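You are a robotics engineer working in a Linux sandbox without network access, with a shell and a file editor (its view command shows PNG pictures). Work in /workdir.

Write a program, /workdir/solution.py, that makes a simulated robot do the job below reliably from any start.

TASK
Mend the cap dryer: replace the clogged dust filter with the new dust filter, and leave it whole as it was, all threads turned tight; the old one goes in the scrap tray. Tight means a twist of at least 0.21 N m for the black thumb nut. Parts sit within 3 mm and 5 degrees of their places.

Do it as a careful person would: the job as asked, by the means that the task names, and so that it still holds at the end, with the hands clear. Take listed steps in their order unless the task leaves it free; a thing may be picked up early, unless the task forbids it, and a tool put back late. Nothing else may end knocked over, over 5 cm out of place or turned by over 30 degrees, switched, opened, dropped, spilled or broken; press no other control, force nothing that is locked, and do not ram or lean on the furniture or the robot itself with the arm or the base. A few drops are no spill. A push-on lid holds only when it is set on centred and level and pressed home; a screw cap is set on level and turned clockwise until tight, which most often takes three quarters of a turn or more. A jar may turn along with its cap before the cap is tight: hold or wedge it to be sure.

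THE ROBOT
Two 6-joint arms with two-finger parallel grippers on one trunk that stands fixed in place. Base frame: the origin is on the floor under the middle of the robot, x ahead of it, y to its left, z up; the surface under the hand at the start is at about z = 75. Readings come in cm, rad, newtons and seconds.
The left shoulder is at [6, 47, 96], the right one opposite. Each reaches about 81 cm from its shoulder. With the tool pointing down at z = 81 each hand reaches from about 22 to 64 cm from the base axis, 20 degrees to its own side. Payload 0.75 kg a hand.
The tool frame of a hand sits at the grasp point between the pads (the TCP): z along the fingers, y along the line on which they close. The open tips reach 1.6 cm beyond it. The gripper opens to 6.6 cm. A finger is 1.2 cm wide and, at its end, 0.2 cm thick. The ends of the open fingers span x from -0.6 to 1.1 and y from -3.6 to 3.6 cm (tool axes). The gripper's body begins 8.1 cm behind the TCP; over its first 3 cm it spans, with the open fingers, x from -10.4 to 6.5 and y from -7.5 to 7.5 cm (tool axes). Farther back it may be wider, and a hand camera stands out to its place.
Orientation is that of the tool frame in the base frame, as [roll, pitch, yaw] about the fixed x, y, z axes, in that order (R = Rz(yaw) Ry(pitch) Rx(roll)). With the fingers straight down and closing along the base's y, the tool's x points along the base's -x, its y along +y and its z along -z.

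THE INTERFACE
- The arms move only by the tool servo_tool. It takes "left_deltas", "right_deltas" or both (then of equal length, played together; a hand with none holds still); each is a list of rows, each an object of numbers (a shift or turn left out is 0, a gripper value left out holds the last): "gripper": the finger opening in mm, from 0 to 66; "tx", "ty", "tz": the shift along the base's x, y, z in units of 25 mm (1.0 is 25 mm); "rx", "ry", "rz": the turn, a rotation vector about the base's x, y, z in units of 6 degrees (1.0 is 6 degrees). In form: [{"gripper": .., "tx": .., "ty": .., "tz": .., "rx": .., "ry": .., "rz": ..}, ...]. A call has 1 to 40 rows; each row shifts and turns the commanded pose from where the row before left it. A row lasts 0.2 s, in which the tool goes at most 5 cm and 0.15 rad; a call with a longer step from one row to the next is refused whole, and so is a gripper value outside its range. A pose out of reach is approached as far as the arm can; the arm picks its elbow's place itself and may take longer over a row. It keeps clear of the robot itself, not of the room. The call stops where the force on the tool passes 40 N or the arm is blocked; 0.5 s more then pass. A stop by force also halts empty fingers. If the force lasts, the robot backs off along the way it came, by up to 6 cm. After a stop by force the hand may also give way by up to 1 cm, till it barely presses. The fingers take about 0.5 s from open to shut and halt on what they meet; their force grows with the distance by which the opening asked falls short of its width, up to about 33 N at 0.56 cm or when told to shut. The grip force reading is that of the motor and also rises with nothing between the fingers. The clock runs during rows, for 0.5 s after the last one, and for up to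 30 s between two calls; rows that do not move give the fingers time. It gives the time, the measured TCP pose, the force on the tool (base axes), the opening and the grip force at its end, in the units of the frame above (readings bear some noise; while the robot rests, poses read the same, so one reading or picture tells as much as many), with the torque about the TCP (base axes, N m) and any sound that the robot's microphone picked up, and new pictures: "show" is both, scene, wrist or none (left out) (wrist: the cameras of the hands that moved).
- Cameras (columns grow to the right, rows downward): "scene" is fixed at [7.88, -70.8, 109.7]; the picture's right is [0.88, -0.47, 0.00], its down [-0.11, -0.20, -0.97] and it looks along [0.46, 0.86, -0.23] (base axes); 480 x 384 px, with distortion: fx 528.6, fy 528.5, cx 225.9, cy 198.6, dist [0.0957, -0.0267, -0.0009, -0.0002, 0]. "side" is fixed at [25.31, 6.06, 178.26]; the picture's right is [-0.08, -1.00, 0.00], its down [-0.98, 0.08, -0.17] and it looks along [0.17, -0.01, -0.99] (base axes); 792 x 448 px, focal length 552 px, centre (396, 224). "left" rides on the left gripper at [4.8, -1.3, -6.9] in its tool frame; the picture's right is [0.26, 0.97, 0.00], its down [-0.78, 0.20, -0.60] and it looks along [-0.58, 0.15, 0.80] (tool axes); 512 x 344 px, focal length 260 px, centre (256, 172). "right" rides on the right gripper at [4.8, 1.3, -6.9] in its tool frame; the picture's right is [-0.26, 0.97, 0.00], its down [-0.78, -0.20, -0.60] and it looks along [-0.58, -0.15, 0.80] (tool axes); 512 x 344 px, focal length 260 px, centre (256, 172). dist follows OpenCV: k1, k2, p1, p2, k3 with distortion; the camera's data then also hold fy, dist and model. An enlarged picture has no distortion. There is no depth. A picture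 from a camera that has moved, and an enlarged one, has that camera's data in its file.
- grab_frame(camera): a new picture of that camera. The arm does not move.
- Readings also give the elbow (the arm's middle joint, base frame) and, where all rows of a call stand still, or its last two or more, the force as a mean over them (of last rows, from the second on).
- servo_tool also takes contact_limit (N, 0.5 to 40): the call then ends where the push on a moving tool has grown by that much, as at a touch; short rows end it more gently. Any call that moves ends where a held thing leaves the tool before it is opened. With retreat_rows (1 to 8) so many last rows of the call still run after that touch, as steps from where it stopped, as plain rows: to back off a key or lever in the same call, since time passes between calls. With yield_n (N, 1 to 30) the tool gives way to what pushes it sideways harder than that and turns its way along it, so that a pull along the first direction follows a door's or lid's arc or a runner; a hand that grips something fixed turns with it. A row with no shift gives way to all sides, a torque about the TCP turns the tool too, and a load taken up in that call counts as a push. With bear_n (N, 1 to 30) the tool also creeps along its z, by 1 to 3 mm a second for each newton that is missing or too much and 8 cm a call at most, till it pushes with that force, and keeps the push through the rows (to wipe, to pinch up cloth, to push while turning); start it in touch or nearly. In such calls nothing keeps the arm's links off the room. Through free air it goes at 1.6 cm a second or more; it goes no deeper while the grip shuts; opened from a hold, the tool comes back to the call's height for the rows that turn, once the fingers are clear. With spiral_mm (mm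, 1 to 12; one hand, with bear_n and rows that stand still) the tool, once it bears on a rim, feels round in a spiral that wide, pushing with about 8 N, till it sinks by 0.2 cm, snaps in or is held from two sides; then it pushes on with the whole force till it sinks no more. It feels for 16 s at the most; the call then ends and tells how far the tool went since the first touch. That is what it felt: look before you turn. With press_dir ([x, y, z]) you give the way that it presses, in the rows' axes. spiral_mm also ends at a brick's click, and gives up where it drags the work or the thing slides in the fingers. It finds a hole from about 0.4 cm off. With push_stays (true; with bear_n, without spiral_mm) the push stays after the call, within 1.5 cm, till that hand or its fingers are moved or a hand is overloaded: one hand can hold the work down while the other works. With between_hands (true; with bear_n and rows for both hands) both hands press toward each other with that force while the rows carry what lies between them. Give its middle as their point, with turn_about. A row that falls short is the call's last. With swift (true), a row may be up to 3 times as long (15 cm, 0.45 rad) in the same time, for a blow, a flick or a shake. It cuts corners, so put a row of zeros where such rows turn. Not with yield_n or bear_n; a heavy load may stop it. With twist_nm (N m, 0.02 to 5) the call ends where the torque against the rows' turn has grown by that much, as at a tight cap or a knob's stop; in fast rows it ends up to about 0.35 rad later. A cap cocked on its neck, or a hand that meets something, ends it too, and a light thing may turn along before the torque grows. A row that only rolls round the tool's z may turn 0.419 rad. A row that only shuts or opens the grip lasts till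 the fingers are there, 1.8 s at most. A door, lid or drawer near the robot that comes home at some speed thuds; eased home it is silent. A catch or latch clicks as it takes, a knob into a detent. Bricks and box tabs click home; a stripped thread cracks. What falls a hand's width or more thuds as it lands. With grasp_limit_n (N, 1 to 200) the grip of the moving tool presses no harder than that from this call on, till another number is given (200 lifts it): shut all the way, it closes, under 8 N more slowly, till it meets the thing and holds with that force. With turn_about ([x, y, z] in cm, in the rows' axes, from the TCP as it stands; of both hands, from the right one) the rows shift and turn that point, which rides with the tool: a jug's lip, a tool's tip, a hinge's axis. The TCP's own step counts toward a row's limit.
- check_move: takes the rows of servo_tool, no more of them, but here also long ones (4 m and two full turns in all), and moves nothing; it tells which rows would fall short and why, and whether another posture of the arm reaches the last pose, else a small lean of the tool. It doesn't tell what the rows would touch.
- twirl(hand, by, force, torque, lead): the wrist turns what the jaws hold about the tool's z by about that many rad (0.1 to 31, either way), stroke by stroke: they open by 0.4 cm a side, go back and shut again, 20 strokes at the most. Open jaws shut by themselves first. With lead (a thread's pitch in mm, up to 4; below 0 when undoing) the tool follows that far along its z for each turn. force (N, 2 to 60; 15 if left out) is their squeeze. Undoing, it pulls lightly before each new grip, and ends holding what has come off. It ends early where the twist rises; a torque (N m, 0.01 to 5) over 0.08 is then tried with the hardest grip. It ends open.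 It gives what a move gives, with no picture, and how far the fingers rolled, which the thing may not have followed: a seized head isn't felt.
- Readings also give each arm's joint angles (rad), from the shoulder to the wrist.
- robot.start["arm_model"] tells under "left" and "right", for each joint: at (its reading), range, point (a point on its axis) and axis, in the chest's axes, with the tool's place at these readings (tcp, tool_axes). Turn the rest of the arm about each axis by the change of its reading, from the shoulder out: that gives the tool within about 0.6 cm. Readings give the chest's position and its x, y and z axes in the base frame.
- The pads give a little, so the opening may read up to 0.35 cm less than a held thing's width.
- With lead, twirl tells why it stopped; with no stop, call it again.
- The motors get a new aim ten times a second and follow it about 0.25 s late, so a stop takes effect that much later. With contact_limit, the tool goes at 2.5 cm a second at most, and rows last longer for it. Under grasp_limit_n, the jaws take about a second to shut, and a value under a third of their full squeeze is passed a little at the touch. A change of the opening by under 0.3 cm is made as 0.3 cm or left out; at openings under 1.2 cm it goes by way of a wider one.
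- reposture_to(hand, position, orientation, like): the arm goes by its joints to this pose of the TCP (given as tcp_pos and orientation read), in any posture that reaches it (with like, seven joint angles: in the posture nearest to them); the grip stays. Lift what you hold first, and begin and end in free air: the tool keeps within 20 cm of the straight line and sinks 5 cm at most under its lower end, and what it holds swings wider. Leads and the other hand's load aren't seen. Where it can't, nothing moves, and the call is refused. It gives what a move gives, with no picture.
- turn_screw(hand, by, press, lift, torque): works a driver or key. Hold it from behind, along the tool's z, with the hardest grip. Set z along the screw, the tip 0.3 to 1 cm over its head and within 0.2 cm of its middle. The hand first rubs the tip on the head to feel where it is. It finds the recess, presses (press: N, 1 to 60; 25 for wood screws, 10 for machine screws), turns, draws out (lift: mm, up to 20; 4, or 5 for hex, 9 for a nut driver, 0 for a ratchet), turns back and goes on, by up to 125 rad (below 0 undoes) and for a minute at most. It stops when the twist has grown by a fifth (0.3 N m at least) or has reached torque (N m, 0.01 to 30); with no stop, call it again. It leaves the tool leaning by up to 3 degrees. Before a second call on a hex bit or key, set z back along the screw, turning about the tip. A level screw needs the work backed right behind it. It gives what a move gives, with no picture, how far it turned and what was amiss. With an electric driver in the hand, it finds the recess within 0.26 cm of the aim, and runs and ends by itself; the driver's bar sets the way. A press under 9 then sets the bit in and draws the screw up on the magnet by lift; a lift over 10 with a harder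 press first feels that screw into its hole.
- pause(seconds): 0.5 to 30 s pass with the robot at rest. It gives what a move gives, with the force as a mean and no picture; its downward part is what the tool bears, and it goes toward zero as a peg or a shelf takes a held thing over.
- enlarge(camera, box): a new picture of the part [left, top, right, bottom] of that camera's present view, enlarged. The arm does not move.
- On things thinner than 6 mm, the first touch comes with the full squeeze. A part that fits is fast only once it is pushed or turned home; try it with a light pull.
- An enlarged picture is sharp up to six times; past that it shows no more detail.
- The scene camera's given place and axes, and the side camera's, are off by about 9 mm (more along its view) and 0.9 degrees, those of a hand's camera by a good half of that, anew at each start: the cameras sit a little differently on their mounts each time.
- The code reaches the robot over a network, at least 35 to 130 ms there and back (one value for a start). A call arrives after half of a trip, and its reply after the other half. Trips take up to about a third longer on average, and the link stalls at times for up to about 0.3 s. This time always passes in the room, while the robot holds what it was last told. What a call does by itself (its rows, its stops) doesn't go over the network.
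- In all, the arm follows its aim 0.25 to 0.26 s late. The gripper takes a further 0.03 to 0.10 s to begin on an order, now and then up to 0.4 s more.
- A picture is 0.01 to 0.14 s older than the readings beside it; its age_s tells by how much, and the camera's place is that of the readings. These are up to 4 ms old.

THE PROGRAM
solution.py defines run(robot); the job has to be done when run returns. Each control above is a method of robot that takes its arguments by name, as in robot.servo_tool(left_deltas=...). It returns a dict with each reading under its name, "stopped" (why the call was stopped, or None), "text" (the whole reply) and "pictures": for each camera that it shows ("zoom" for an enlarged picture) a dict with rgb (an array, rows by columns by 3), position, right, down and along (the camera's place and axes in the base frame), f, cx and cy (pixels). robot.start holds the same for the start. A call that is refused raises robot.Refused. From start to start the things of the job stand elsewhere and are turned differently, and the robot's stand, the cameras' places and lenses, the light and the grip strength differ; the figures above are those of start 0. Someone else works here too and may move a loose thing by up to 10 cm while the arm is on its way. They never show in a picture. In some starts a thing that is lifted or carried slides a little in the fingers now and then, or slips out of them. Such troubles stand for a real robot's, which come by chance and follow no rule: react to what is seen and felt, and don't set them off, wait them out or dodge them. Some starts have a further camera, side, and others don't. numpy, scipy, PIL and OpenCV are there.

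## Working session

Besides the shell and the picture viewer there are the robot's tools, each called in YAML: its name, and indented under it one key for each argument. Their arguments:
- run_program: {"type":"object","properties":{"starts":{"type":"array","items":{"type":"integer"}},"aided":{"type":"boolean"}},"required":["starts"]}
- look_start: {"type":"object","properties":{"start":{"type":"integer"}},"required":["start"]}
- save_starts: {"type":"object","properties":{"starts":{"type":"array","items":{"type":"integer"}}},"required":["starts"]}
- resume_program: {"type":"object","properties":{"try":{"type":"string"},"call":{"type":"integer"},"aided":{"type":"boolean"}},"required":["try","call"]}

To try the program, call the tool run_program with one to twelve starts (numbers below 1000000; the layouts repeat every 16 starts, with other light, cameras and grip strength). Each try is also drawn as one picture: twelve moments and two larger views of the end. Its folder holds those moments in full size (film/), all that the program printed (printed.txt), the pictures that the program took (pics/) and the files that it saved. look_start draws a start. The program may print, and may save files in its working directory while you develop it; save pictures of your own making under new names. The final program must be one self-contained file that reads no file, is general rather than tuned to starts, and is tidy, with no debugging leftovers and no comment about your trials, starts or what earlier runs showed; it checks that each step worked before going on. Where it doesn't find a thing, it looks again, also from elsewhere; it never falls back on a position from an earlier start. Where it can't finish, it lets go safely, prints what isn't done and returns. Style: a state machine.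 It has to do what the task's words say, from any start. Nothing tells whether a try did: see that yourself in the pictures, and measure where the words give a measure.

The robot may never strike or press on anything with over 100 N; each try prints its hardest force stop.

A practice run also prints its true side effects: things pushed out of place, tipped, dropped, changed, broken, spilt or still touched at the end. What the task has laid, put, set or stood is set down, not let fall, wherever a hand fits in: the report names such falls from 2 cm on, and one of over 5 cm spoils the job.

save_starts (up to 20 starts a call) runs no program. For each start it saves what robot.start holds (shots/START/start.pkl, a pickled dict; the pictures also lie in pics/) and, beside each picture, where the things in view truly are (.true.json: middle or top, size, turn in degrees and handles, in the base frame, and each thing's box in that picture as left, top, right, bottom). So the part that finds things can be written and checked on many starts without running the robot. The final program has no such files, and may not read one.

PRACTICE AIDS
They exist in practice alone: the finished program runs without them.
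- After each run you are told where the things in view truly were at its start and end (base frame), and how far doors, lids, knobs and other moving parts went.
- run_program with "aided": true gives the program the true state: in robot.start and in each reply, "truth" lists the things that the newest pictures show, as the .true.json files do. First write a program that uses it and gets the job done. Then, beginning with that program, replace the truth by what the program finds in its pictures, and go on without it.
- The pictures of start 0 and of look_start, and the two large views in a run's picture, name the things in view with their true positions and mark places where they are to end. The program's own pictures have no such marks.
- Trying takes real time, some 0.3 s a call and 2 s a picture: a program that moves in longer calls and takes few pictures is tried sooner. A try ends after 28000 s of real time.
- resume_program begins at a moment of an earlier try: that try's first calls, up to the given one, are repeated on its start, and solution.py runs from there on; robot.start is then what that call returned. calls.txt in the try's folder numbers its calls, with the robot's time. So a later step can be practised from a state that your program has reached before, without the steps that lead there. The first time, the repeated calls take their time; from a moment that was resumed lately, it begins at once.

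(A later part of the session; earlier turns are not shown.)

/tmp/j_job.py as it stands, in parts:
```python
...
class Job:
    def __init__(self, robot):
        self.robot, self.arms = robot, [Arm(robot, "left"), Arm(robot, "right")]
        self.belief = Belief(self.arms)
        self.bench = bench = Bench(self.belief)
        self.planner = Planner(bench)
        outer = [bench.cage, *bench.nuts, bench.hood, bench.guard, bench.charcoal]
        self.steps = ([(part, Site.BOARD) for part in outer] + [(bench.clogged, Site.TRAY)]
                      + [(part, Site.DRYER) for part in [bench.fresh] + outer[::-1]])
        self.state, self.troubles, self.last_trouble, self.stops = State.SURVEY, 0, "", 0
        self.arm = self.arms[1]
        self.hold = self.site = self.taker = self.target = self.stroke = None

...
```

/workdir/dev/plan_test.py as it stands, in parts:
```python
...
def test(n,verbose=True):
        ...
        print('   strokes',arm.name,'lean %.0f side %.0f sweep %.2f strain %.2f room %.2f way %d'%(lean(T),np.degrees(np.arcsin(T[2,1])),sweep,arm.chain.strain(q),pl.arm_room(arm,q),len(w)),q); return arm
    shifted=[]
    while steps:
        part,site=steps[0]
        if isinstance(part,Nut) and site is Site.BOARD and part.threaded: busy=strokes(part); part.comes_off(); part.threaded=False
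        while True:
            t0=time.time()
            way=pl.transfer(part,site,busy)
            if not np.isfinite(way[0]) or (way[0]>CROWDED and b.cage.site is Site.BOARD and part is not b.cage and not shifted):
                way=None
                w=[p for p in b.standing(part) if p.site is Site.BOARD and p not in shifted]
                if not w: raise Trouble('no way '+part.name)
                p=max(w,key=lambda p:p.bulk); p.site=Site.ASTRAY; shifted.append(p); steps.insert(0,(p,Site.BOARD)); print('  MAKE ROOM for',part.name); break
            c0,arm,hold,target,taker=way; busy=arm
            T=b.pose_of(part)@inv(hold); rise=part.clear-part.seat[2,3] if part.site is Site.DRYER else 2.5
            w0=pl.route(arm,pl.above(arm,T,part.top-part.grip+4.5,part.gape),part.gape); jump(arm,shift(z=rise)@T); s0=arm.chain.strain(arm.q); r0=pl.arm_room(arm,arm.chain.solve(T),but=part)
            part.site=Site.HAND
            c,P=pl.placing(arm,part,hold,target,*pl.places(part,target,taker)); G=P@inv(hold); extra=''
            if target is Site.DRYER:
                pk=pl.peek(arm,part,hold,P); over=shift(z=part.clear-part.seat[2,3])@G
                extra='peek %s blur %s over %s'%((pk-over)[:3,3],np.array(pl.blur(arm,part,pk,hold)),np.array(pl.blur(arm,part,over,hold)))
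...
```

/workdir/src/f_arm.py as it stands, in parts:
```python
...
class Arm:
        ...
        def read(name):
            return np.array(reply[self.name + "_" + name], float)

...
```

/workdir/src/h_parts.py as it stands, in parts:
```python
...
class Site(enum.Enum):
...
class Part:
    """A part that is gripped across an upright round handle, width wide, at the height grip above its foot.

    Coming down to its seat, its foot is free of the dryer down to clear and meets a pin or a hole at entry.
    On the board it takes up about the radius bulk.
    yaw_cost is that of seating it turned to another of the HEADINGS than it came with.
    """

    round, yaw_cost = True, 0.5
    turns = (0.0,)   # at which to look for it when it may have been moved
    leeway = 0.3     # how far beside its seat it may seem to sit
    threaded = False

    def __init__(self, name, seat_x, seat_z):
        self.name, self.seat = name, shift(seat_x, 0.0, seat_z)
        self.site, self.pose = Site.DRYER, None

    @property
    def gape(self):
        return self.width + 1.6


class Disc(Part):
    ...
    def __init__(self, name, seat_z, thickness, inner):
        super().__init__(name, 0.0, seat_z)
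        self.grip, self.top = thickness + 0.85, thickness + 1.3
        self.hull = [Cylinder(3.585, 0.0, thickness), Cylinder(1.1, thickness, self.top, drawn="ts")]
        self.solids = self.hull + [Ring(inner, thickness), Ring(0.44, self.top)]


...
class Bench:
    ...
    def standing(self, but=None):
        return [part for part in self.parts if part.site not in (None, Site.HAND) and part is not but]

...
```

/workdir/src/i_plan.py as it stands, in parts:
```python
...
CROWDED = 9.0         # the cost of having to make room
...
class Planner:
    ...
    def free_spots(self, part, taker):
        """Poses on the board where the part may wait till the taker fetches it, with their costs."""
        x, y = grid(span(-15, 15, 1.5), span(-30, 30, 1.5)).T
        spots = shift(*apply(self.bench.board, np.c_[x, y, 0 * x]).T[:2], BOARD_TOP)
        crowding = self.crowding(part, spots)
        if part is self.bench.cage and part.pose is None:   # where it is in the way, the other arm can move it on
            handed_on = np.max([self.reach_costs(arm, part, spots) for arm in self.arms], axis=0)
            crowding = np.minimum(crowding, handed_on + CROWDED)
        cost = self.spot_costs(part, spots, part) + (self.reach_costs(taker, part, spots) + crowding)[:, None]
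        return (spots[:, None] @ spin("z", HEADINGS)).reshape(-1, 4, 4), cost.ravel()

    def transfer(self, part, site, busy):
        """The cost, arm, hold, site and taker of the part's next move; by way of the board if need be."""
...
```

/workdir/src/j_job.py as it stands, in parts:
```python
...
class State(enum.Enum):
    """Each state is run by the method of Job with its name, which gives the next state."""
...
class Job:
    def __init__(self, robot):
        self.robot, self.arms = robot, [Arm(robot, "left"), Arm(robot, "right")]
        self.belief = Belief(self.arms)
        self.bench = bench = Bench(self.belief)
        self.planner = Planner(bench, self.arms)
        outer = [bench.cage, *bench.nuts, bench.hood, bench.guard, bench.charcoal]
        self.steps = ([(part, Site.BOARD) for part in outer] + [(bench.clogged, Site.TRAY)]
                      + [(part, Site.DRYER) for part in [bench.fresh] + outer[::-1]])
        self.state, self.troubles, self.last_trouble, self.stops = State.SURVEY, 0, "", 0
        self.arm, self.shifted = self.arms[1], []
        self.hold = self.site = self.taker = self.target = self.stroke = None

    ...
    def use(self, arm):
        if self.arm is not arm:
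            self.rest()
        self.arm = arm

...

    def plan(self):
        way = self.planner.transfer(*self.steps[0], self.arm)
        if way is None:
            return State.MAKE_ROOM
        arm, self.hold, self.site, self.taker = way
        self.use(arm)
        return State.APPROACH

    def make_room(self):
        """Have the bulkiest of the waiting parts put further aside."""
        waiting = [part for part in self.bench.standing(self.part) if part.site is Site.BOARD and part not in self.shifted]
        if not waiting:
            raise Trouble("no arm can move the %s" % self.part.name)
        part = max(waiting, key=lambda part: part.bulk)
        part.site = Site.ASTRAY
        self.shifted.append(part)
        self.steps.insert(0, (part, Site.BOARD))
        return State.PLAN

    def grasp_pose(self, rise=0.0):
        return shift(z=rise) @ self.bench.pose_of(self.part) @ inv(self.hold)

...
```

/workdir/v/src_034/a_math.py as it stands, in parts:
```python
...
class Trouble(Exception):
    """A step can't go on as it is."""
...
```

```bash
cd /workdir; cat src/a_math.py src/c_vision.py src/d_hand.py src/e_chain.py
```

```text
"""Mend the cap dryer: strip it, scrap the clogged dust filter, fit the new one and build it up again.

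Lengths are in cm and angles in rad. Everything is found by fitting models of the parts to the edges in the
hand cameras' pictures; the same pictures correct the arms' joint readings. The job runs as a state machine.
"""
import enum
import math

import cv2
import numpy as np
from numpy.linalg import inv
from scipy.spatial.transform import Rotation


class Trouble(Exception):
    """A step can't go on as it is."""


# ---------------------------------------------------------------- poses

UP = np.array([0.0, 0.0, 1.0])
STILL = np.zeros(6)


def shift(x=0.0, y=0.0, z=0.0):
    """The pose, or array of poses, that shifts by x, y and z."""
    offset = np.stack(np.broadcast_arrays(x, y, z), axis=-1)
    T = np.zeros(offset.shape[:-1] + (4, 4)) + np.eye(4)
    T[..., :3, 3] = offset
    return T


def spin(axis, angle):
    """The pose, or array of poses, that turns about the axis "x", "y" or "z"."""
    k = "xyz".index(axis)
    i, j = (k + 1) % 3, (k + 2) % 3
    T = np.zeros(np.shape(angle) + (4, 4)) + np.eye(4)
    T[..., i, i] = T[..., j, j] = np.cos(angle)
    T[..., j, i], T[..., i, j] = np.sin(angle), -np.sin(angle)
    return T


def pose(position, rotation):
    T = shift(*position)
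    T[:3, :3] = rotation
    return T


def upright(x, y, z, yaw=0.0):
    return shift(x, y, z) @ spin("z", yaw)


def apply(T, points):
    points = np.asarray(points, float)
    if points.ndim == 1:
        return T[..., :3, :3] @ points + T[..., :3, 3]
    return points @ np.swapaxes(T[..., :3, :3], -1, -2) + T[..., None, :3, 3]


def nudged(T, twist):
    """T shifted by twist[:3] and turned about its own origin by twist[3:], both in the outer axes."""
    return pose(T[:3, 3] + twist[:3], cv2.Rodrigues(np.array(twist[3:], float))[0] @ T[:3, :3])


def twist_between(A, B):
    return np.r_[B[:3, 3] - A[:3, 3], Rotation.from_matrix(B[:3, :3] @ A[:3, :3].T).as_rotvec()]


def yaw_of(T):
    return np.arctan2(T[..., 1, 0], T[..., 0, 0])


def tilt_of(T):
    return math.acos(min(1.0, max(-1.0, T[2, 2])))


def wrap(angle, period=2 * math.pi):
    return (angle + period / 2) % period - period / 2


def norm(v):
    return float(np.linalg.norm(v))


def unit(v):
    return v / np.maximum(np.linalg.norm(v, axis=-1, keepdims=True), 1e-9)


def skew(v):
    return np.array([[0, -v[2], v[1]], [v[2], 0, -v[0]], [-v[1], v[0], 0]])


def around(count):
    return 2 * math.pi * np.arange(count) / count


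def grid(*axes):
    return np.stack(np.meshgrid(*axes, indexing="ij"), axis=-1).reshape(-1, len(axes))


def span(low, high, step):
    return np.linspace(low, high, math.ceil((high - low) / step) + 1)


def spread_of(*sigmas):
    return np.diag(np.array(sigmas, float) ** 2)
# ---------------------------------------------------------------- pictures, and fitting solids to their edges


class Camera:
    """A camera at the pose T (right, down, along), with the solids that screen its view."""

    def __init__(self, picture, T, screens=()):
        self.f, self.centre = float(picture["f"]), np.array([picture["cx"], picture["cy"]], float)
        self.size = np.array(picture["rgb"].shape[1::-1], float)
        self.T, self.screens = T, list(screens)

    @property
    def eye(self):
        return self.T[:3, 3]

    def project(self, points):
        local = (np.asarray(points, float) - self.eye) @ self.T[:3, :3]
        depth = np.maximum(local[..., 2:], 0.05)
        return self.f * local[..., :2] / depth + self.centre, depth[..., 0]

    def rays(self, pixels):
        pixels = np.asarray(pixels, float)
        local = np.concatenate([(pixels - self.centre) / self.f, np.ones(pixels.shape[:-1] + (1,))], axis=-1)
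        return local @ self.T[:3, :3].T

    def on_level(self, pixels, z):
        rays = self.rays(pixels)
        return self.eye + rays * ((z - self.eye[2]) / np.minimum(rays[..., 2:], -1e-3))

    def inside(self, pixels):
        return ((pixels > 3) & (pixels < self.size - 3)).all(axis=-1)

    def shows(self, points, others=()):
        pixels, depth = self.project(points)
        return self.inside(pixels) & (depth > 2) & ~hidden(list(others) + self.screens, self.eye, points, 0.1)

    def silhouette(self, thing, spacing=5.0):
        """Samples of the edges that the thing turns to the camera, about so many pixels apart."""
        rows = thing.outline(self.eye, spacing * max(norm(self.eye - thing.T[:3, 3]), 8.0) / self.f)
        return rows[~thing.hides(self.eye, rows[:, :3], -0.04)]

    def outline(self, thing, others=()):
        rows = self.silhouette(thing)
        return rows[self.shows(rows[:, :3], others)]

    def normals(self, rows):
        """Pixels of edge samples, and the edges' outward normals in the picture."""
        pixels = self.project(rows[:, :3])[0]
        along = unit(self.project(rows[:, :3] + 0.01 * rows[:, 3:6])[0] - pixels)
        across = np.c_[-along[:, 1], along[:, 0]]
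        outward = self.project(rows[:, :3] + 0.01 * rows[:, 6:9])[0] - pixels
        return pixels, across * np.where((outward * across).sum(axis=1) < 0, -1, 1)[:, None]

    def slopes(self, points, normals, pivot):
        """How the points' pixels move along their normals as the points shift and turn about the pivot."""
        pixels, depth = self.project(points)
        local = np.c_[self.f * normals, -((pixels - self.centre) * normals).sum(axis=1)] / depth[:, None]
        g = local @ self.T[:3, :3].T
        return np.c_[g, np.cross(points - pivot, g)]

    def expected_spread(self, thing, spread, others=()):
        """The covariance of the thing's twist that a picture from here would leave."""
        rows = self.outline(thing, others)
        J = self.slopes(rows[:, :3], self.normals(rows)[1], thing.T[:3, 3])
        return inv(inv(spread) + 0.1 * J.T @ J)


class View(Camera):
    """A camera with its picture: as lightness and two colour tones, and as a field of edges at twice their angle."""

    def __init__(self, picture, T, screens=()):
        super().__init__(picture, T, screens)
        self.rgb = picture["rgb"]
        r, g, b = cv2.split(np.sqrt(self.rgb.astype(np.float32) + 4))
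        light = (r + g + b) / 3
        self.tones = cv2.merge([cv2.GaussianBlur(light, (0, 0), 0.7),
                                cv2.GaussianBlur(10 * (r - b) / light, (0, 0), 1.2),
                                cv2.GaussianBlur(6 * (r + b - 2 * g) / light, (0, 0), 1.2)])
        smooth = cv2.GaussianBlur(self.tones, (0, 0), 1.0)
        gx, gy = cv2.Sobel(smooth, -1, 1, 0) / 4, cv2.Sobel(smooth, -1, 0, 1) / 4
        xx, xy, yy = (gx * gx).sum(-1), (gx * gy).sum(-1), (gy * gy).sum(-1)
        self.field = np.dstack([xx - yy, 2 * xy]) / (xx + yy + 0.3 ** 2)[..., None]

    def sample(self, pixels, image=None):
        return cv2.remap(self.tones if image is None else image, (pixels - 0.5).astype(np.float32), None,
                         cv2.INTER_LINEAR, borderMode=cv2.BORDER_REPLICATE)

    def nearest_edges(self, pixels, normals, reach, brighter_outside=False):
        """For each sample the offset of the likeliest edge within reach, and that edge's clarity (0 to 1)."""
        offsets = np.arange(-math.ceil(reach) - 1.5, math.ceil(reach) + 1.6, 0.5)
        line = pixels[:, None] + offsets[None, :, None] * normals[:, None]
        along = np.c_[-normals[:, 1], normals[:, 0]][:, None]
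        left, middle, right = (self.sample(line + k * along) for k in (-1.5, 0, 1.5))
        tones = (left + middle + right) / 3
        offsets, change = offsets[3:-3], tones[:, 4:] - tones[:, :-4]
        strength = np.maximum(change[..., 0], 0) if brighter_outside else np.linalg.norm(change, axis=-1)
        before, here, after = strength[:, :-2], strength[:, 1:-1], strength[:, 2:]
        slant = 0.6 * np.linalg.norm(right - left, axis=-1)[:, 3:-3]
        clarity = np.maximum(here ** 2 - slant ** 2, 0) / (here ** 2 + slant ** 2 + 0.45 ** 2)
        merit = np.where((here >= before) & (here > after), clarity, 0) * np.exp(-(offsets / reach) ** 2)
        k, best = np.arange(len(pixels)), merit.argmax(axis=1)
        a, b, c = before[k, best], here[k, best], after[k, best]
        found = offsets[best] + 0.25 * np.clip((a - c) / np.minimum(a - 2 * b + c, -1e-6), -2, 2)
        return found, np.where((merit[k, best] > 0) & (b > 0.2), clarity[k, best], 0.0)

    def agreement(self, points, normals):
        """How well each set of points lies on edges that have these normals."""
        pixels, (nx, ny) = self.project(points)[0], normals.T
        edges = self.sample(pixels, self.field)
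        along = np.maximum(edges[..., 0] * (nx * nx - ny * ny) + edges[..., 1] * 2 * nx * ny, 0)
        return ((along - 0.2) * self.inside(pixels)).sum(axis=-1)


class Fit:
    """A fitted pose, with the share and number of edge samples that agree, and what they tell of its twist."""

    def __init__(self, T, share=0.0, count=0, information=np.zeros((6, 6))):
        self.T, self.share, self.count, self.information = T, share, count, information

    @property
    def merit(self):
        return self.count * (self.share - 0.25)

    def holds(self, share=0.45, count=20):
        return self.share >= share and self.count >= count


def fit_step(measures, reach, offset, weight, T):
    """One robust least-squares step from T, given (slopes, misses, clarity) for each view."""
    J, miss, clarity = (np.concatenate(column) for column in zip(*measures))
    step = STILL
    for scale in (0.6, 0.4, 0.3, 0.25):
        w = clarity / (1 + ((miss - J @ step) / (scale * reach + 0.1)) ** 2) ** 2
        information = J.T @ (J * w[:, None])
        step = np.linalg.solve(information + weight, J.T @ (w * miss) + weight @ offset)
    agree = (np.abs(miss - J @ step) < 1.0) & (clarity > 0.2)
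    return Fit(nudged(T, step), float(agree.mean()), int(agree.sum()), information)


def fit_edges(view, solids, start, prior, spread, others=(), reaches=(6, 4, 3, 2, 2)):
    """Fit the solids' pose to the view's edges; spread is the covariance of its twist about prior."""
    fit = Fit(start)
    for reach in reaches:
        rows = view.outline(Placed(solids, fit.T), others)
        if not len(rows):
            return Fit(fit.T)
        pixels, normals = view.normals(rows)
        measure = (view.slopes(rows[:, :3], normals, fit.T[:3, 3]), *view.nearest_edges(pixels, normals, reach))
        fit = fit_step([measure], reach, twist_between(fit.T, prior), inv(spread), fit.T)
    return fit


def sketch(view, solids, T, others):
    """Unhidden edge samples of the solids, in the picture or not, and their normals."""
    rows = view.silhouette(Placed(solids, T), 7.0)
    rows = rows[~hidden(list(others) + view.screens, view.eye, rows[:, :3], 0.0)]
    return rows[:, :3], view.normals(rows)[1]


def scan(view, solids, guess, radius, turns=(0.0,), others=(), keep=4):
    """The poses, up to radius beside guess and turned by any of turns, whose outlines lie best on edges."""
    step = 2.5 * norm(view.eye - guess[:3, 3]) / view.f
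    axis = step * np.arange(-int(radius / step), int(radius / step) + 1)
    moves = grid(axis, axis, [0.0])
    tiles = np.round(moves / 8) * 8
    score = np.zeros((len(turns), len(moves)))
    for tile in np.unique(tiles, axis=0):
        members = (tiles == tile).all(axis=1)
        for k, turn in enumerate(turns):
            points, normals = sketch(view, solids, shift(*tile) @ guess @ spin("z", turn), others)
            if len(points):
                score[k, members] = view.agreement(points + (moves[members] - tile)[:, None], normals)
    best = score.max(axis=0)
    plane = best.reshape(len(axis), -1)
    peaks = np.flatnonzero(plane >= cv2.dilate(plane, np.ones((5, 5), np.uint8)))
    return [shift(*moves[k]) @ guess @ spin("z", turns[score[:, k].argmax()])
            for k in peaks[np.argsort(-best[peaks])[:keep]]]


def likely_poses(view, solids, guess, spread, others=(), keep=3):
    """Of many poses drawn from the spread about guess, those whose outlines lie best on edges."""
    points, normals = sketch(view, solids, guess, others)
    if not len(points):
        return []
    draws = np.random.default_rng(0).standard_normal((4000, 6)) @ np.linalg.cholesky(spread).T

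    def scores(twists):
        moved = points + twists[:, None, :3] + np.cross(twists[:, None, 3:], points - guess[:3, 3])
        return view.agreement(moved, normals)

    twists = 1.3 * draws
    for scale in (0.4, 0.15):
        twists = (twists[np.argsort(-scores(twists))[:8], None] + scale * draws[:1600].reshape(8, -1, 6)).reshape(-1, 6)
    merit = scores(twists).reshape(8, -1)
    best = twists.reshape(8, -1, 6)[np.arange(8), merit.argmax(axis=1)]
    return [nudged(guess, twist) for twist in best[np.argsort(-merit.max(axis=1))[:keep]]]


def locate(view, solids, guess, spread, others=(), radius=0.0, turns=(0.0,)):
    """Fits of the solids within the spread about guess, and from a scan round it, the best first."""
    fits = [fit_edges(view, solids, start, guess, spread, others)
            for start in [guess] + likely_poses(view, solids, guess, spread, others)]
    if radius:
        fits += [fit_edges(view, solids, start, start, spread, others)
                 for start in scan(view, solids, guess, radius, turns, others)]
    return sorted(fits, key=lambda fit: -fit.merit)


def find_patch(views, likeness, half, guess, radius, turns, others=()):
    """The level rectangle of that half size, near guess, that best covers what has the likeness (1, not -1).

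    Gives its pose, and the mean likeness of what is seen of it.
    """
    step, reach = 0.4, radius + norm(half) + 3
    axis = np.arange(-round(reach / step), round(reach / step) + 1) * step
    points = apply(guess, grid(axis, axis, [0.0]))
    votes, seen = np.zeros((2, len(points)))
    for view in views:
        shown = view.shows(points, others)
        pixels = view.project(points[shown])[0].astype(int)
        votes[shown] += likeness(view, view.tones[pixels[:, 1], pixels[:, 0]])
        seen += shown
    chart = np.c_[votes / np.maximum(seen, 1), seen > 0].reshape(len(axis), len(axis), 2)
    inner, outer = (tuple(2 * round(h / step) + 1 for h in half[::-1] + rim) for rim in (0.0, 2.0))
    away, best = np.hypot(axis[:, None], axis), (-np.inf,)
    for turn in turns:
        back = cv2.getRotationMatrix2D((len(axis) // 2,) * 2, -math.degrees(turn), 1.0)
        turned = cv2.warpAffine(chart, back, chart.shape[:2])
        within, wider = (cv2.boxFilter(turned, -1, size, normalize=False) for size in (inner, outer))
        spilt = (wider - within).sum(axis=-1) / 2
        score = np.where(away < radius, within[..., 0] - spilt - 3 * away, -np.inf)
        i, j = np.unravel_index(score.argmax(), score.shape)
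        if score[i, j] > best[0]:
            cover = within[i, j, 0] / max(within[i, j, 1], 0.2 * np.prod(inner))
            best = (score[i, j], guess @ spin("z", turn) @ shift(axis[i], axis[j]), cover)
    return best[1:]
# ---------------------------------------------------------------- the gripper

TIP_FRAME = shift(0.27, 0.0, 1.5) @ spin("y", 0.062)   # between the finger tips, in the tool frame
PADS = apply(TIP_FRAME, (0.0, 0.0, -0.4))              # where the pads bear


def pointing_down(heading, lean):
    """The tool with its camera towards heading, leaning that way."""
    return spin("z", heading) @ spin("x", math.pi) @ spin("y", -np.asarray(lean))


def finger_edges(opening):
    """Samples of the three straight edges of each finger that stand against the background."""
    rows, y = [], opening / 2
    for s in (-1, 1):
        inner, outer = np.array([-0.273, s * 0.089, -1]), np.array([0.273, s * 0.423, -1])
        near, far = np.array([0.497, s * (y + 0.222), 0]), np.array([-0.497, s * y, 0])
        rows += [line_samples((-0.42, s * y, 0), (0.42, s * y, 0), (0, -0.3 * s, 1), 0.1),
                 line_samples(far + 0.15 * inner, far + 3.3 * inner, (-1, -0.3 * s, 0), 0.15),
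                 line_samples(near + 0.15 * outer, near + 3.3 * outer, (1, 0.5 * s, 0), 0.15)]
    return carried(TIP_FRAME, stack(rows))


def finger_screen(T, opening):
    """What the fingers hide from their camera."""
    solids, y = [], opening / 2
    for s in (-1, 1):
        solids.append(Convex([(0, 0, 1, 0), (0, 0, -1, 5.2), (1, 0, 0.273, 0.5), (-1, 0, 0.273, 0.5),
                              (0, -s, -0.089, -y), (0, s, 0.423, y + 0.23)]))
        solids.append(Convex([(0, 0, 1, -4.9), (0, 0, -1, 9), (1, 0, 0, 2.6), (-1, 0, 0, 2.4),
                              (1, 0, 1, -3.1), (0, -s, 0, -y - 0.4), (0, s, 0, y + 2.4)]))
    return Placed(solids, T @ TIP_FRAME)


def finger_points(opening):
    """Points along the fingers' corners, in the tool frame."""
    h, sx, sy, outer = grid((0, 0.7, 1.5, 2.5, 4, 5.5, 7.5), (-1, 1), (-1, 1), (0, 1)).T
    y = opening / 2 + np.where(outer, np.minimum(0.23 + 0.423 * h, 2.4), 0.089 * h)
    return apply(TIP_FRAME, np.c_[sx * (0.5 + 0.273 * h), sy * y, -h])


def body_points(side):
    """Points on the gripper's rail, motor and camera, in the tool frame."""
    boxes = [Box(2.5, 7.5, -11.5, -8.1), Box(3.95, 2.4, -14.0, -8.3, x=-6.45),
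             Box(2.1, 1.25, -10.0, -6.3, x=4.6, y=-1.45 * side)]
    return np.vstack([box.skin() for box in boxes])


def nominal_mount(side):
    along = unit(np.array([-0.577, side * 0.153, 0.802]))
    right = unit(np.cross(along, UP))
    return pose((4.77, -side * 1.26, -7.0), np.c_[right, np.cross(along, right), along])


def fit_mount(shots, nominal):
    """The camera's pose in the tool frame, fitted to the fingers in (picture, opening) pairs."""
    views = [(View(picture, nominal), finger_edges(opening)) for picture, opening in shots]
    moves = grid(*[span(-1.44, 1.44, 0.12)] * 3)
    score = -0.02 * (moves ** 2).sum(axis=1)
    for view, rows in views:
        rows, light = rows[::2], np.log(view.tones[..., 0])
        normals = view.normals(rows)[1]
        pixels = view.project(rows[None, :, :3] - moves[:, None])[0]
        contrast = view.sample(pixels + 3 * normals, light) - view.sample(pixels - 3 * normals, light)
        score += np.clip(contrast, -0.3, 0.3).mean(axis=1)
    fit, weight = Fit(shift(*moves[score.argmax()]) @ nominal), inv(spread_of(0.5, 0.5, 0.5, 0.006, 0.006, 0.006))
    for reach in (8, 5, 3, 2, 2):
        measures = []
        for view, rows in views:
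            view.T = fit.T
            rows = rows[view.shows(rows[:, :3])]
            pixels, normals = view.normals(rows)
            measures.append((-view.slopes(rows[:, :3], normals, view.eye),
                             *view.nearest_edges(pixels, normals, reach, brighter_outside=True)))
        fit = fit_step(measures, reach, twist_between(fit.T, nominal), weight, fit.T)
    return fit
# ---------------------------------------------------------------- arm kinematics

MOVING = [0, 1, 3, 4, 5, 6]   # the entries of a seven-angle reading that are joints


class Chain:
    """A turret, two links and a spherical wrist. Angles and poses may come in arrays."""

    def __init__(self, model, chest):
        at, points = np.array(model["at"], float)[MOVING], np.array(model["point"], float)[MOVING]
        self.limits = np.array(model["range"], float)[MOVING]
        self.sense = float(np.sign(model["axis"][0][2]))
        self.shoulder = points[1] + chest
        upper = points[2] - points[1]
        self.upper, self.fore, self.hand = norm(upper), norm(points[4] - points[2]), norm(model["tcp"] - points[4])
        self.crook = math.atan2((spin("z", -self.sense * at[0])[:3, :3] @ upper)[0], upper[2]) - at[1]

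    def frames(self, q):
        """The poses of the turret, the elbow, the wrist and the tool."""
        turn, lift, fold, roll, pitch, twist = np.moveaxis(q, -1, 0)
        turret = shift(*self.shoulder) @ spin("z", self.sense * turn)
        elbow = turret @ spin("y", lift + self.crook) @ shift(z=self.upper) @ spin("y", fold - self.crook)
        wrist = elbow @ shift(z=self.fore) @ spin("z", self.sense * roll) @ spin("y", pitch)
        return turret, elbow, wrist, wrist @ spin("z", self.sense * twist) @ shift(z=self.hand)

    def forward(self, q):
        return self.frames(q)[3]

    def jacobian(self, q):
        turret, elbow, wrist, tool = self.frames(q)
        axes = np.array([self.sense * UP, turret[:3, 1], turret[:3, 1],
                         self.sense * elbow[:3, 2], wrist[:3, 1], self.sense * wrist[:3, 2]])
        points = np.array([frame[:3, 3] for frame in (turret, turret, elbow, wrist, wrist, wrist)])
        return np.vstack([np.cross(axes, tool[:3, 3] - points).T, axes.T])

    def wrist_of(self, T):
        return T[..., :3, 3] - self.hand * T[..., :3, 2]

    def solve(self, T):
        """The elbow-up joint angles for T; the arm is stretched towards a pose that is too far."""
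        x, y, z = np.moveaxis(self.wrist_of(T) - self.shoulder, -1, 0)
        a, b, turn = self.upper, self.fore, np.arctan2(y, x)
        fold = np.arccos(np.clip((x * x + y * y + z * z - a * a - b * b) / (2 * a * b), -1, 1))
        lift = np.arctan2(np.hypot(x, y), z) - np.arctan2(b * np.sin(fold), a + b * np.cos(fold))
        R = spin("y", -lift - fold) @ spin("z", -turn) @ T
        return np.stack([self.sense * turn, lift - self.crook, fold + self.crook,
                         self.sense * np.arctan2(R[..., 1, 2], R[..., 0, 2]), np.arccos(np.clip(R[..., 2, 2], -1, 1)),
                         self.sense * np.arctan2(R[..., 2, 1], -R[..., 2, 0])], axis=-1)

    def strain(self, q):
        """How awkward a posture is: 0 for an easy one, infinite near a joint's end or a singularity."""
        room = np.minimum(q - self.limits[:, 0], self.limits[:, 1] - q)
        spare = np.stack([room[..., 1], room[..., 2], 2 * room[..., 4], room[..., 5], q[..., 2] - self.crook - 0.1,
                          q[..., 4] - 0.2, 1.5 - np.abs(q[..., 3])], axis=-1)
        return np.where((spare > 0.1).all(axis=-1), (8 * np.maximum(0.55 - spare, 0) ** 2).sum(axis=-1), np.inf)

    def path(self, start, goal, step):
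        """Tool poses between two postures, at most step apart; the wrist goes straight and its joints evenly."""
        A, B = self.forward(start), self.forward(goal)
        change = np.abs(goal - start)
        turn = change[3:].max() + change[0] if change[5] > 1.2 else 1.1 * norm(twist_between(A, B)[3:])
        count = max(1, math.ceil(max(norm(B[:3, 3] - A[:3, 3]) / step, turn / 0.11)))
        share = np.arange(count + 1)[:, None] / count
        poses = self.forward(start + share * (goal - start))
        poses[:, :3, 3] += self.wrist_of(A) + share * (self.wrist_of(B) - self.wrist_of(A)) - self.wrist_of(poses)
        return poses
```

```bash
cd /workdir; cut -c1-150 v/plan_11.txt; echo; cut -c1-150 v/plan_1.txt; cat tools/build.py; cat tools/lg.sh
```

```text
LAYOUT 11
 dome cage           left  -> BOARD lean 15 strain 0.0 0.0 room 8.9 7.2 cost 6.5 at [35.  3.] ways 1 3 top 22 13.3s 
   strokes left lean 8 side 2 sweep 0.80 strain 0.07 room 2.89 way 3 [0.39 0.76 1.14 0.14 1.19 2.1 ]
 first thumb nut     left  -> BOARD lean  5 strain 0.0 0.0 room 2.6 4.6 cost 6.2 at [32. 15.] ways 1 3 top 16 6.7s 
   strokes left lean 8 side 6 sweep 0.80 strain 0.61 room 2.55 way 3 [ 0.78  0.94  0.8  -0.14  1.4  -0.68]
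 second thumb nut    left  -> BOARD lean 10 strain 0.1 0.0 room 1.7 2.7 cost 6.0 at [34. 28.] ways 3 3 top 15 8.8s 
  MAKE ROOM for air hood
 dome cage           right -> BOARD lean 10 strain 0.1 0.0 room 10.1 4.2 cost 2.9 at [ 38. -21.] ways 1 1 top 2 16.0s 
 air hood            left  -> BOARD lean 10 strain 0.0 0.0 room 12.1 14.0 cost 2.5 at [35.  6.] ways 1 3 top 15 7.9s 
 filter guard        left  -> BOARD lean  5 strain 0.0 0.0 room 7.4 1.2 cost 3.0 at [44. 28.] ways 2 3 top 15 5.0s 
 charcoal filter     left  -> BOARD lean  5 strain 0.0 0.7 room 5.8 3.0 cost 3.8 at [34. -5.] ways 2 3 top 17 6.8s 
  MAKE ROOM for clogged dust filter
 air hood            left  -> BOARD lean 10 strain 0.0 0.0 room 10.2 11.2 cost 1.8 at [35.  6.] ways 2 1 top 2 10.1s 
 clogged dust filter left  -> BOARD lean 10 strain 0.0 1.5 room 4.3 1.2 cost 2.9 at [43. -3.] ways 3 3 top 15 6.7s 
 clogged dust filter right -> TRAY  lean 15 strain 0.1 0.1 room 2.9 2.8 cost 0.2 at [ 55. -16.] ways 3 3 top 8 4.9s 
 new dust filter     left  -> DRYER lean  5 strain 0.0 0.0 room 5.4 4.1 cost 0.6 at [52. 16.] ways 3 3 top 15 6.9s peek [0. 0. 0.] blur [0.08 0.02] ov
 charcoal filter     left  -> DRYER lean 10 strain 0.3 0.0 room 2.4 5.9 cost 0.5 at [52. 16.] ways 2 3 top 17 4.5s peek [0. 0. 0.] blur [0.08 0.02] ov
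 filter guard        left  -> DRYER lean 10 strain 0.0 0.0 room 1.9 7.5 cost 0.5 at [52. 16.] ways 1 3 top 15 3.5s peek [0. 0. 0.] blur [0.08 0.02] ov
 air hood            left  -> DRYER lean 10 strain 0.0 0.0 room 14.2 12.1 cost 1.4 at [52. 16.] ways 1 2 top 14 6.5s peek [-4.95 -4.95  1.  ] blur [0.
 first thumb nut     left  -> DRYER lean  5 strain 0.0 0.0 room 4.0 2.6 cost 1.0 at [55. 24.] ways 1 3 top 12 5.7s peek [-2.47  2.47  1.  ] blur [0.08
   strokes left lean 8 side 2 sweep 0.80 strain 0.06 room 3.31 way 1 [0.39 0.75 1.14 0.14 1.2  2.1 ]
 second thumb nut    left  -> DRYER lean 15 strain 0.0 0.0 room 2.1 2.5 cost 0.9 at [49.  9.] ways 3 2 top 10 4.6s peek [-2.47  2.47  1.  ] blur [0.08
   strokes left lean 8 side 6 sweep 0.80 strain 0.59 room 3.14 way 3 [ 0.78  0.94  0.79 -0.14  1.41 -0.68]
 dome cage           right -> BOARD lean  0 strain 0.0 0.1 room 6.2 11.7 cost 0.6 at [37. -2.] ways 1 3 top 5 4.6s 
 dome cage           left  -> DRYER lean 20 strain 0.3 0.0 room 4.9 8.9 cost 1.2 at [52. 16.] ways 1 2 top 21 3.8s peek [-7.78  7.78  1.  ] blur [0.33

LAYOUT 1
 dome cage           left  -> BOARD lean  5 strain 0.0 0.0 room 8.5 5.0 cost 4.3 at [30.  8.] ways 1 3 top 22 13.9s 
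   strokes left lean 11 side 2 sweep 0.80 strain 0.00 room 1.74 way 3 [0.53 0.48 1.66 0.2  0.89 2.29]
 first thumb nut     left  -> BOARD lean  5 strain 0.0 0.0 room 1.7 2.0 cost 4.5 at [27. 20.] ways 3 3 top 12 8.5s 
   strokes left lean 11 side 11 sweep 0.80 strain 0.85 room 1.85 way 3 [ 0.88  0.98  0.74 -0.19  1.39 -0.16]
 second thumb nut    left  -> BOARD lean 10 strain 0.2 0.0 room 1.2 1.5 cost 3.8 at [34. 20.] ways 1 3 top 22 9.5s 
 air hood            left  -> BOARD lean 10 strain 0.0 0.3 room 12.7 11.0 cost 4.0 at [30. -7.] ways 2 3 top 15 9.6s 
 filter guard        left  -> BOARD lean  0 strain 0.0 0.1 room 7.4 1.3 cost 4.3 at [54. 27.] ways 2 3 top 15 8.7s 
  MAKE ROOM for charcoal filter
 dome cage           right -> BOARD lean 10 strain 0.3 0.0 room 7.6 5.7 cost 1.1 at [ 33. -22.] ways 1 3 top 16 6.9s 
 charcoal filter     left  -> BOARD lean  0 strain 0.0 0.0 room 5.8 5.1 cost 0.7 at [31. 12.] ways 2 3 top 15 5.0s 
 clogged dust filter left  -> BOARD lean  0 strain 0.0 0.0 room 3.9 2.3 cost 0.6 at [27.  3.] ways 3 3 top 15 5.3s 
 clogged dust filter right -> TRAY  lean  5 strain 0.1 0.0 room 2.8 1.8 cost 0.0 at [ 50. -24.] ways 3 3 top 16 5.5s 
 new dust filter     left  -> DRYER lean  0 strain 0.0 0.0 room 1.4 3.9 cost 0.5 at [46. 12.] ways 1 2 top 14 5.9s peek [-3.5  0.   1. ] blur [0.06 0.
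 charcoal filter     left  -> DRYER lean  0 strain 0.0 0.0 room 4.5 5.8 cost 0.5 at [46. 12.] ways 1 3 top 15 5.0s peek [0. 0. 0.] blur [0.07 0.02] ov
 filter guard        left  -> DRYER lean 10 strain 0.0 0.0 room 1.1 7.5 cost 0.6 at [46. 12.] ways 1 3 top 15 7.8s peek [0. 0. 0.] blur [0.09 0.02] ov
 air hood            left  -> DRYER lean 10 strain 0.3 0.0 room 13.0 12.7 cost 1.0 at [46. 12.] ways 1 3 top 15 5.3s peek [0. 0. 0.] blur [0.12 0.05] 
 first thumb nut     left  -> DRYER lean  5 strain 0.0 0.0 room 2.4 1.7 cost 0.9 at [45. 21.] ways 2 3 top 12 4.7s peek [0. 0. 0.] blur [0.06 0.06] ov
   strokes left lean 11 side 2 sweep 0.80 strain 0.00 room 1.74 way 3 [0.53 0.47 1.66 0.2  0.91 2.29]
 second thumb nut    left  -> DRYER lean 10 strain 0.0 0.2 room 1.8 1.2 cost 1.6 at [46.  4.] ways 3 2 top 10 5.1s peek [-7.78  7.78  1.  ] blur [0.06
   strokes left lean 11 side 11 sweep 0.80 strain 0.84 room 2.44 way 1 [ 0.88  0.97  0.73 -0.19  1.41 -0.16]
 dome cage           right -> BOARD lean  0 strain 0.0 0.0 room 7.0 9.3 cost 0.3 at [30. -1.] ways 1 1 top 2 4.8s 
 dome cage           left  -> DRYER lean 10 strain 0.0 0.0 room 5.0 8.9 cost 1.2 at [46. 12.] ways 2 2 top 21 3.5s peek [-7.78  7.78  1.  ] blur [0.29
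import glob,sys
def source(): return '\n\n'.join(open(f).read() for f in sorted(glob.glob('/workdir/src/*.py')))
if __name__=='__main__':
    s=source()
    for extra in sys.argv[1:]:
        s+='\n\n'+(open(extra).read() if extra.endswith('.py') else extra+'\n')
    open('/workdir/solution.py','w').write(s); compile(s,'solution.py','exec'); print(len(s.split('\n')),'lines')
#!/bin/bash
# usage: lg.sh RUN [n0 [n1]] ; compact log
awk -v a=${2:-0} -v b=${3:-99999} '{ if ($0 ~ /^[0-9]+ t=/) n=$1+0; if (n>=a && n<=b) print }' /workdir/runs/$1/log.txt | cut -c1-${W:-175} | sed 's/ off \[.*//' | grep -v "${X:-^    [0-9]* sight ok\|^    bear 3}"
```

```bash
cd /workdir; python3 - <<'E'
import re
p='src/j_job.py'; s=open(p).read()
old=s[s.index("    def plan(self):"):s.index("    def grasp_pose(self")]
new='''    def plan(self):
        cage = self.bench.cage
        cost, arm, self.hold, self.site, self.taker = self.planner.transfer(*self.steps[0], self.arm)
        if cost >= (CROWDED if cage.site is Site.BOARD and not cage.shifted and self.part is not cage else np.inf):
            return State.MAKE_ROOM
        self.use(arm)
        return State.APPROACH

    def make_room(self):
        """Have the bulkiest of the waiting parts put further aside."""
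        waiting = [part for part in self.bench.standing(self.part) if part.site is Site.BOARD and not part.shifted]
        if not waiting:
            raise Trouble("no arm can move the %s" % self.part.name)
        part = max(waiting, key=lambda part: part.bulk)
        part.site, part.shifted = Site.ASTRAY, True
        self.steps.insert(0, (part, Site.BOARD))
        return State.PLAN

'''
s=s.replace(old,new).replace("        self.arm, self.shifted = self.arms[1], []\n","        self.arm = self.arms[1]\n")
open(p,'w').write(s)
p='src/h_parts.py'; s=open(p).read()
s=s.replace("    threaded = False\n\n    def __init__(self, name, seat_x, seat_z)","    threaded = False\n    shifted = False  # whether it has had to make room\n\n    def __init__(self, name, seat_x, seat_z)")
open(p,'w').write(s)
p='src/i_plan.py'; s=open(p).read()
s=s.replace("if part is self.bench.cage and part.pose is None:   # where","if part is self.bench.cage and not part.shifted:   # where")
open(p,'w').write(s)
p='dev/plan_test.py'; s=open(p).read()
s=s.replace("part is not b.cage and not shifted)","part is not b.cage and not b.cage.shifted)").replace("and p not in shifted]","and not p.shifted]").replace("shifted.append(p)","p.shifted=True")
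open(p,'w').write(s)
E
cat dev/load.py; (bash /tmp/pt.sh 0 2 3 4 5 7 & bash /tmp/pt.sh 8 9 10 12 14 15; wait) > /dev/null 2>&1 &
sleep 570; ls -la --time-style=full-iso v/plan_*.txt | awk '{print $7,$9}'
```

```text
import glob,sys,pickle
sys.path[:0]=['/workdir/dev','/workdir/tools']
for _f in sorted(glob.glob('/workdir/src/*.py')): exec(compile(open(_f).read(),_f,'exec'))
np.set_printoptions(precision=2, suppress=True, linewidth=170)
from mont import mont
def bright(rgb,g=1.4): return np.ascontiguousarray(np.clip(255*(rgb[...,::-1]/255.)**(1/g),0,255).astype(np.uint8))
def dots(im,U,col=(0,255,0),s=1,r=14):
    for q in U: cv2.circle(im,tuple(np.int32((q*s-.5)*16)),r,col,-1,cv2.LINE_AA,4)
18:53:48.938671945 v/plan_0.txt
18:23:15.102608743 v/plan_1.txt
18:59:21.278683399 v/plan_10.txt
18:23:29.510609240 v/plan_11.txt
18:59:21.434683404 v/plan_12.txt
18:25:15.646612897 v/plan_13.txt
18:00:00.150560667 v/plan_14.txt
18:01:56.178564666 v/plan_15.txt
18:55:50.038676119 v/plan_2.txt
18:58:18.194681225 v/plan_3.txt
19:00:52.418686540 v/plan_4.txt
19:00:52.590686546 v/plan_5.txt
18:25:01.266612402 v/plan_6.txt
17:56:32.010553493 v/plan_7.txt
18:54:28.686673315 v/plan_8.txt
18:57:29.586679549 v/plan_9.txt
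15:15:49.598221174 v/plan_a.txt
```

```bash
cd /workdir; sleep 240; for n in 0 2 3 4 5 7 8 9 10 12 14 15; do echo "== $n: $(grep -c . v/plan_$n.txt) lines; $(grep -c 'MAKE' v/plan_$n.txt) room; $(grep '!!!!\|Error' v/plan_$n.txt) maxcost $(grep -o 'cost [0-9.inf]*' v/plan_$n.txt | cut -d' ' -f2 | sort -g | tail -1) minroom $(grep -o 'room [0-9.]* [0-9.]* ' v/plan_$n.txt | awk '{print ($2<$3?$2:$3)}' | sort -g | head -1)"; done; pgrep -af plan_test
```

```text
== 0: 19 lines; 0 room;  maxcost 1.8 minroom 1.7
== 2: 19 lines; 0 room;  maxcost 1.4 minroom 1.7
== 3: 19 lines; 0 room;  maxcost 1.9 minroom 1.6
== 4: 19 lines; 0 room;  maxcost 1.9 minroom 1.5
== 5: 19 lines; 0 room;  maxcost 1.7 minroom 1.5
== 7: 0 lines; 0 room;  maxcost  minroom 
== 8: 19 lines; 0 room;  maxcost 1.7 minroom 1.5
== 9: 19 lines; 0 room;  maxcost 2.5 minroom 1.6
== 10: 19 lines; 0 room;  maxcost 1.9 minroom 1.7
== 12: 19 lines; 0 room;  maxcost 2.0 minroom 1.3
== 14: 19 lines; 0 room;  maxcost 2.5 minroom 1.7
== 15: 0 lines; 0 room;  maxcost  minroom 
```

```bash
cd /workdir; sleep 45; for n in 7 15; do echo "== $n: $(grep -c . v/plan_$n.txt) lines; $(grep -c 'MAKE' v/plan_$n.txt) room; $(grep '!!!!\|Error' v/plan_$n.txt)"; done; python3 tools/build.py dev/harness.py "STOP=lambda j: j.troubles>6"; df -h /workdir | tail -1
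```

```text
== 7: 19 lines; 0 room; 
== 15: 19 lines; 0 room; 
2118 lines
/dev/vda        252G  5.9G   76G   8% /
```

run_program:
  starts: [16,27]
  aided: true

```text
start 16: the program ran to its end; ended at 2058 s after 951 calls; force stops 0; side effects: none; picture: runs/035_start16/film.png
truly, at the start (base frame, cm): dryer base middle [44.8, 5.8, 81.5], turned -51.0 degrees; dust filter middle [35.2, 32.6, 77.0], turned 12.0 degrees; air hood middle [44.8, 5.8, 88.0], turned -51.0 degrees; dome cage middle [44.8, 5.8, 93.1], turned -51.0 degrees; black thumb nut middle [39.6, 12.2, 82.5], turned -51.0 degrees; black thumb nut middle [50.0, -0.5, 82.5], turned -51.0 degrees; dryer scrap top [55.1, -19.8, 76.2], turned -90.0 degrees; cap dryer board middle [45.0, 4.7, 75.4], turned -90.0 degrees; scrap tray middle [55.1, -19.8, 77.0], turned -90.0 degrees
truly, at the end (base frame, cm): dryer base middle [43.6, 3.7, 81.5], turned -64.0 degrees; dust filter middle [43.6, 3.7, 82.5], turned 127.0 degrees; air hood middle [43.7, 3.6, 88.0], turned -65.0 degrees; dome cage middle [43.6, 3.7, 93.1], turned -68.0 degrees; black thumb nut middle [40.1, 11.0, 82.5], turned 45.0 degrees; black thumb nut middle [47.2, -3.7, 82.5], turned -87.0 degrees; clogged dust filter middle [55.8, -20.5, 77.4], turned -105.0 degrees; dryer scrap top [55.6, -19.9, 76.2], turned -90.0 degrees; box lid middle [61.3, 55.8, 85.0], turned -88.0 degrees
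truly, parts that move: lint roller roll turns from 0 (shut) to 360 (open) degrees: 0 at the start, 0 to 0 on the way, 0 at the end
483 t=1058 real=835 RECOVER new dust filter !!!!!! the new dust filter doesn't find its seat
624 t=1290 real=1033 RECOVER air hood !!!!!! the air hood doesn't find its seat
    wrench () 0.3448402723800602
    wrench () 0.3133797748656184
950 t=2048 real=1678 FINISH  
The new dust filter is in, the dryer is whole with both nuts tight, and the old filter is in the tray.

start 27: the program ran to its end; ended at 440 s after 166 calls; force stops 0; side effects: none; picture: runs/035_start27/film.png
truly, at the start (base frame, cm): dryer base middle [52.2, 16.4, 81.5], turned -113.0 degrees; dust filter middle [37.3, 21.4, 77.0], turned -90.0 degrees; air hood middle [52.2, 16.4, 88.0], turned -113.0 degrees; dome cage middle [52.2, 16.4, 93.1], turned -113.0 degrees; black thumb nut middle [55.4, 23.9, 82.5], turned -113.0 degrees; black thumb nut middle [49.0, 8.9, 82.5], turned -113.0 degrees; dryer scrap top [54.7, -15.7, 76.2], turned -159.0 degrees; cap dryer board middle [47.2, 1.3, 75.4], turned -90.0 degrees; scrap tray middle [54.7, -15.7, 77.0], turned -159.0 degrees; box lid middle [61.3, 50.8, 85.0], turned -88.0 degrees; baseball cap middle [64.4, 50.5, 82.4], its own corners [[51.5, 58.4, 78.8], [51.5, 44.1, 77.7], [72.3, 43.0, 81.0], [72.0, 56.6, 83.2]], 71% lying open; baseball cap middle [62.2, 51.4, 79.9], its own corners [[47.3, 58.0, 76.5], [48.3, 43.0, 76.3], [69.3, 43.8, 76.5], [75.0, 60.7, 81.2]], 68% lying open; storage box middle [61.3, 50.8, 80.0], turned -88.0 degrees
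truly, at the end (base frame, cm): dryer base middle [51.4, 14.9, 81.5], turned -115.0 degrees; dust filter middle [37.5, 21.2, 77.0], turned -90.0 degrees; charcoal filter middle [51.4, 14.9, 84.8], turned -116.0 degrees; filter guard middle [51.4, 14.9, 86.6], turned -116.0 degrees; air hood middle [51.4, 14.9, 88.0], turned -115.0 degrees; dome cage middle [36.0, 1.7, 79.7], turned -106.0 degrees; black thumb nut middle [54.8, 22.3, 82.5], turned -115.0 degrees; black thumb nut middle [51.3, 4.5, 82.6], turned 116.0 degrees; dryer scrap top [54.8, -15.8, 76.2], turned -159.0 degrees; box lid middle [61.3, 50.8, 85.0], turned -88.0 degrees
147 t=365 real=283 RECOVER first thumb nut !!!!!! the first thumb nut doesn't show on its stud
163 t=423 real=338 GIVE_UP first thumb nut !!!!!! the first thumb nut can't be found
163 t=423 real=338 GIVE_UP first thumb nut !!!!!! the first thumb nut can't be found
Stopped, because the first thumb nut can't be found. Not done: first thumb nut to the board; second thumb nut to the board; air hood to the board; filter guard to the board; charcoal filter to the board; clogged dust filter to the tray; new dust filter to the dryer; charcoal filter to the dryer; fil
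```

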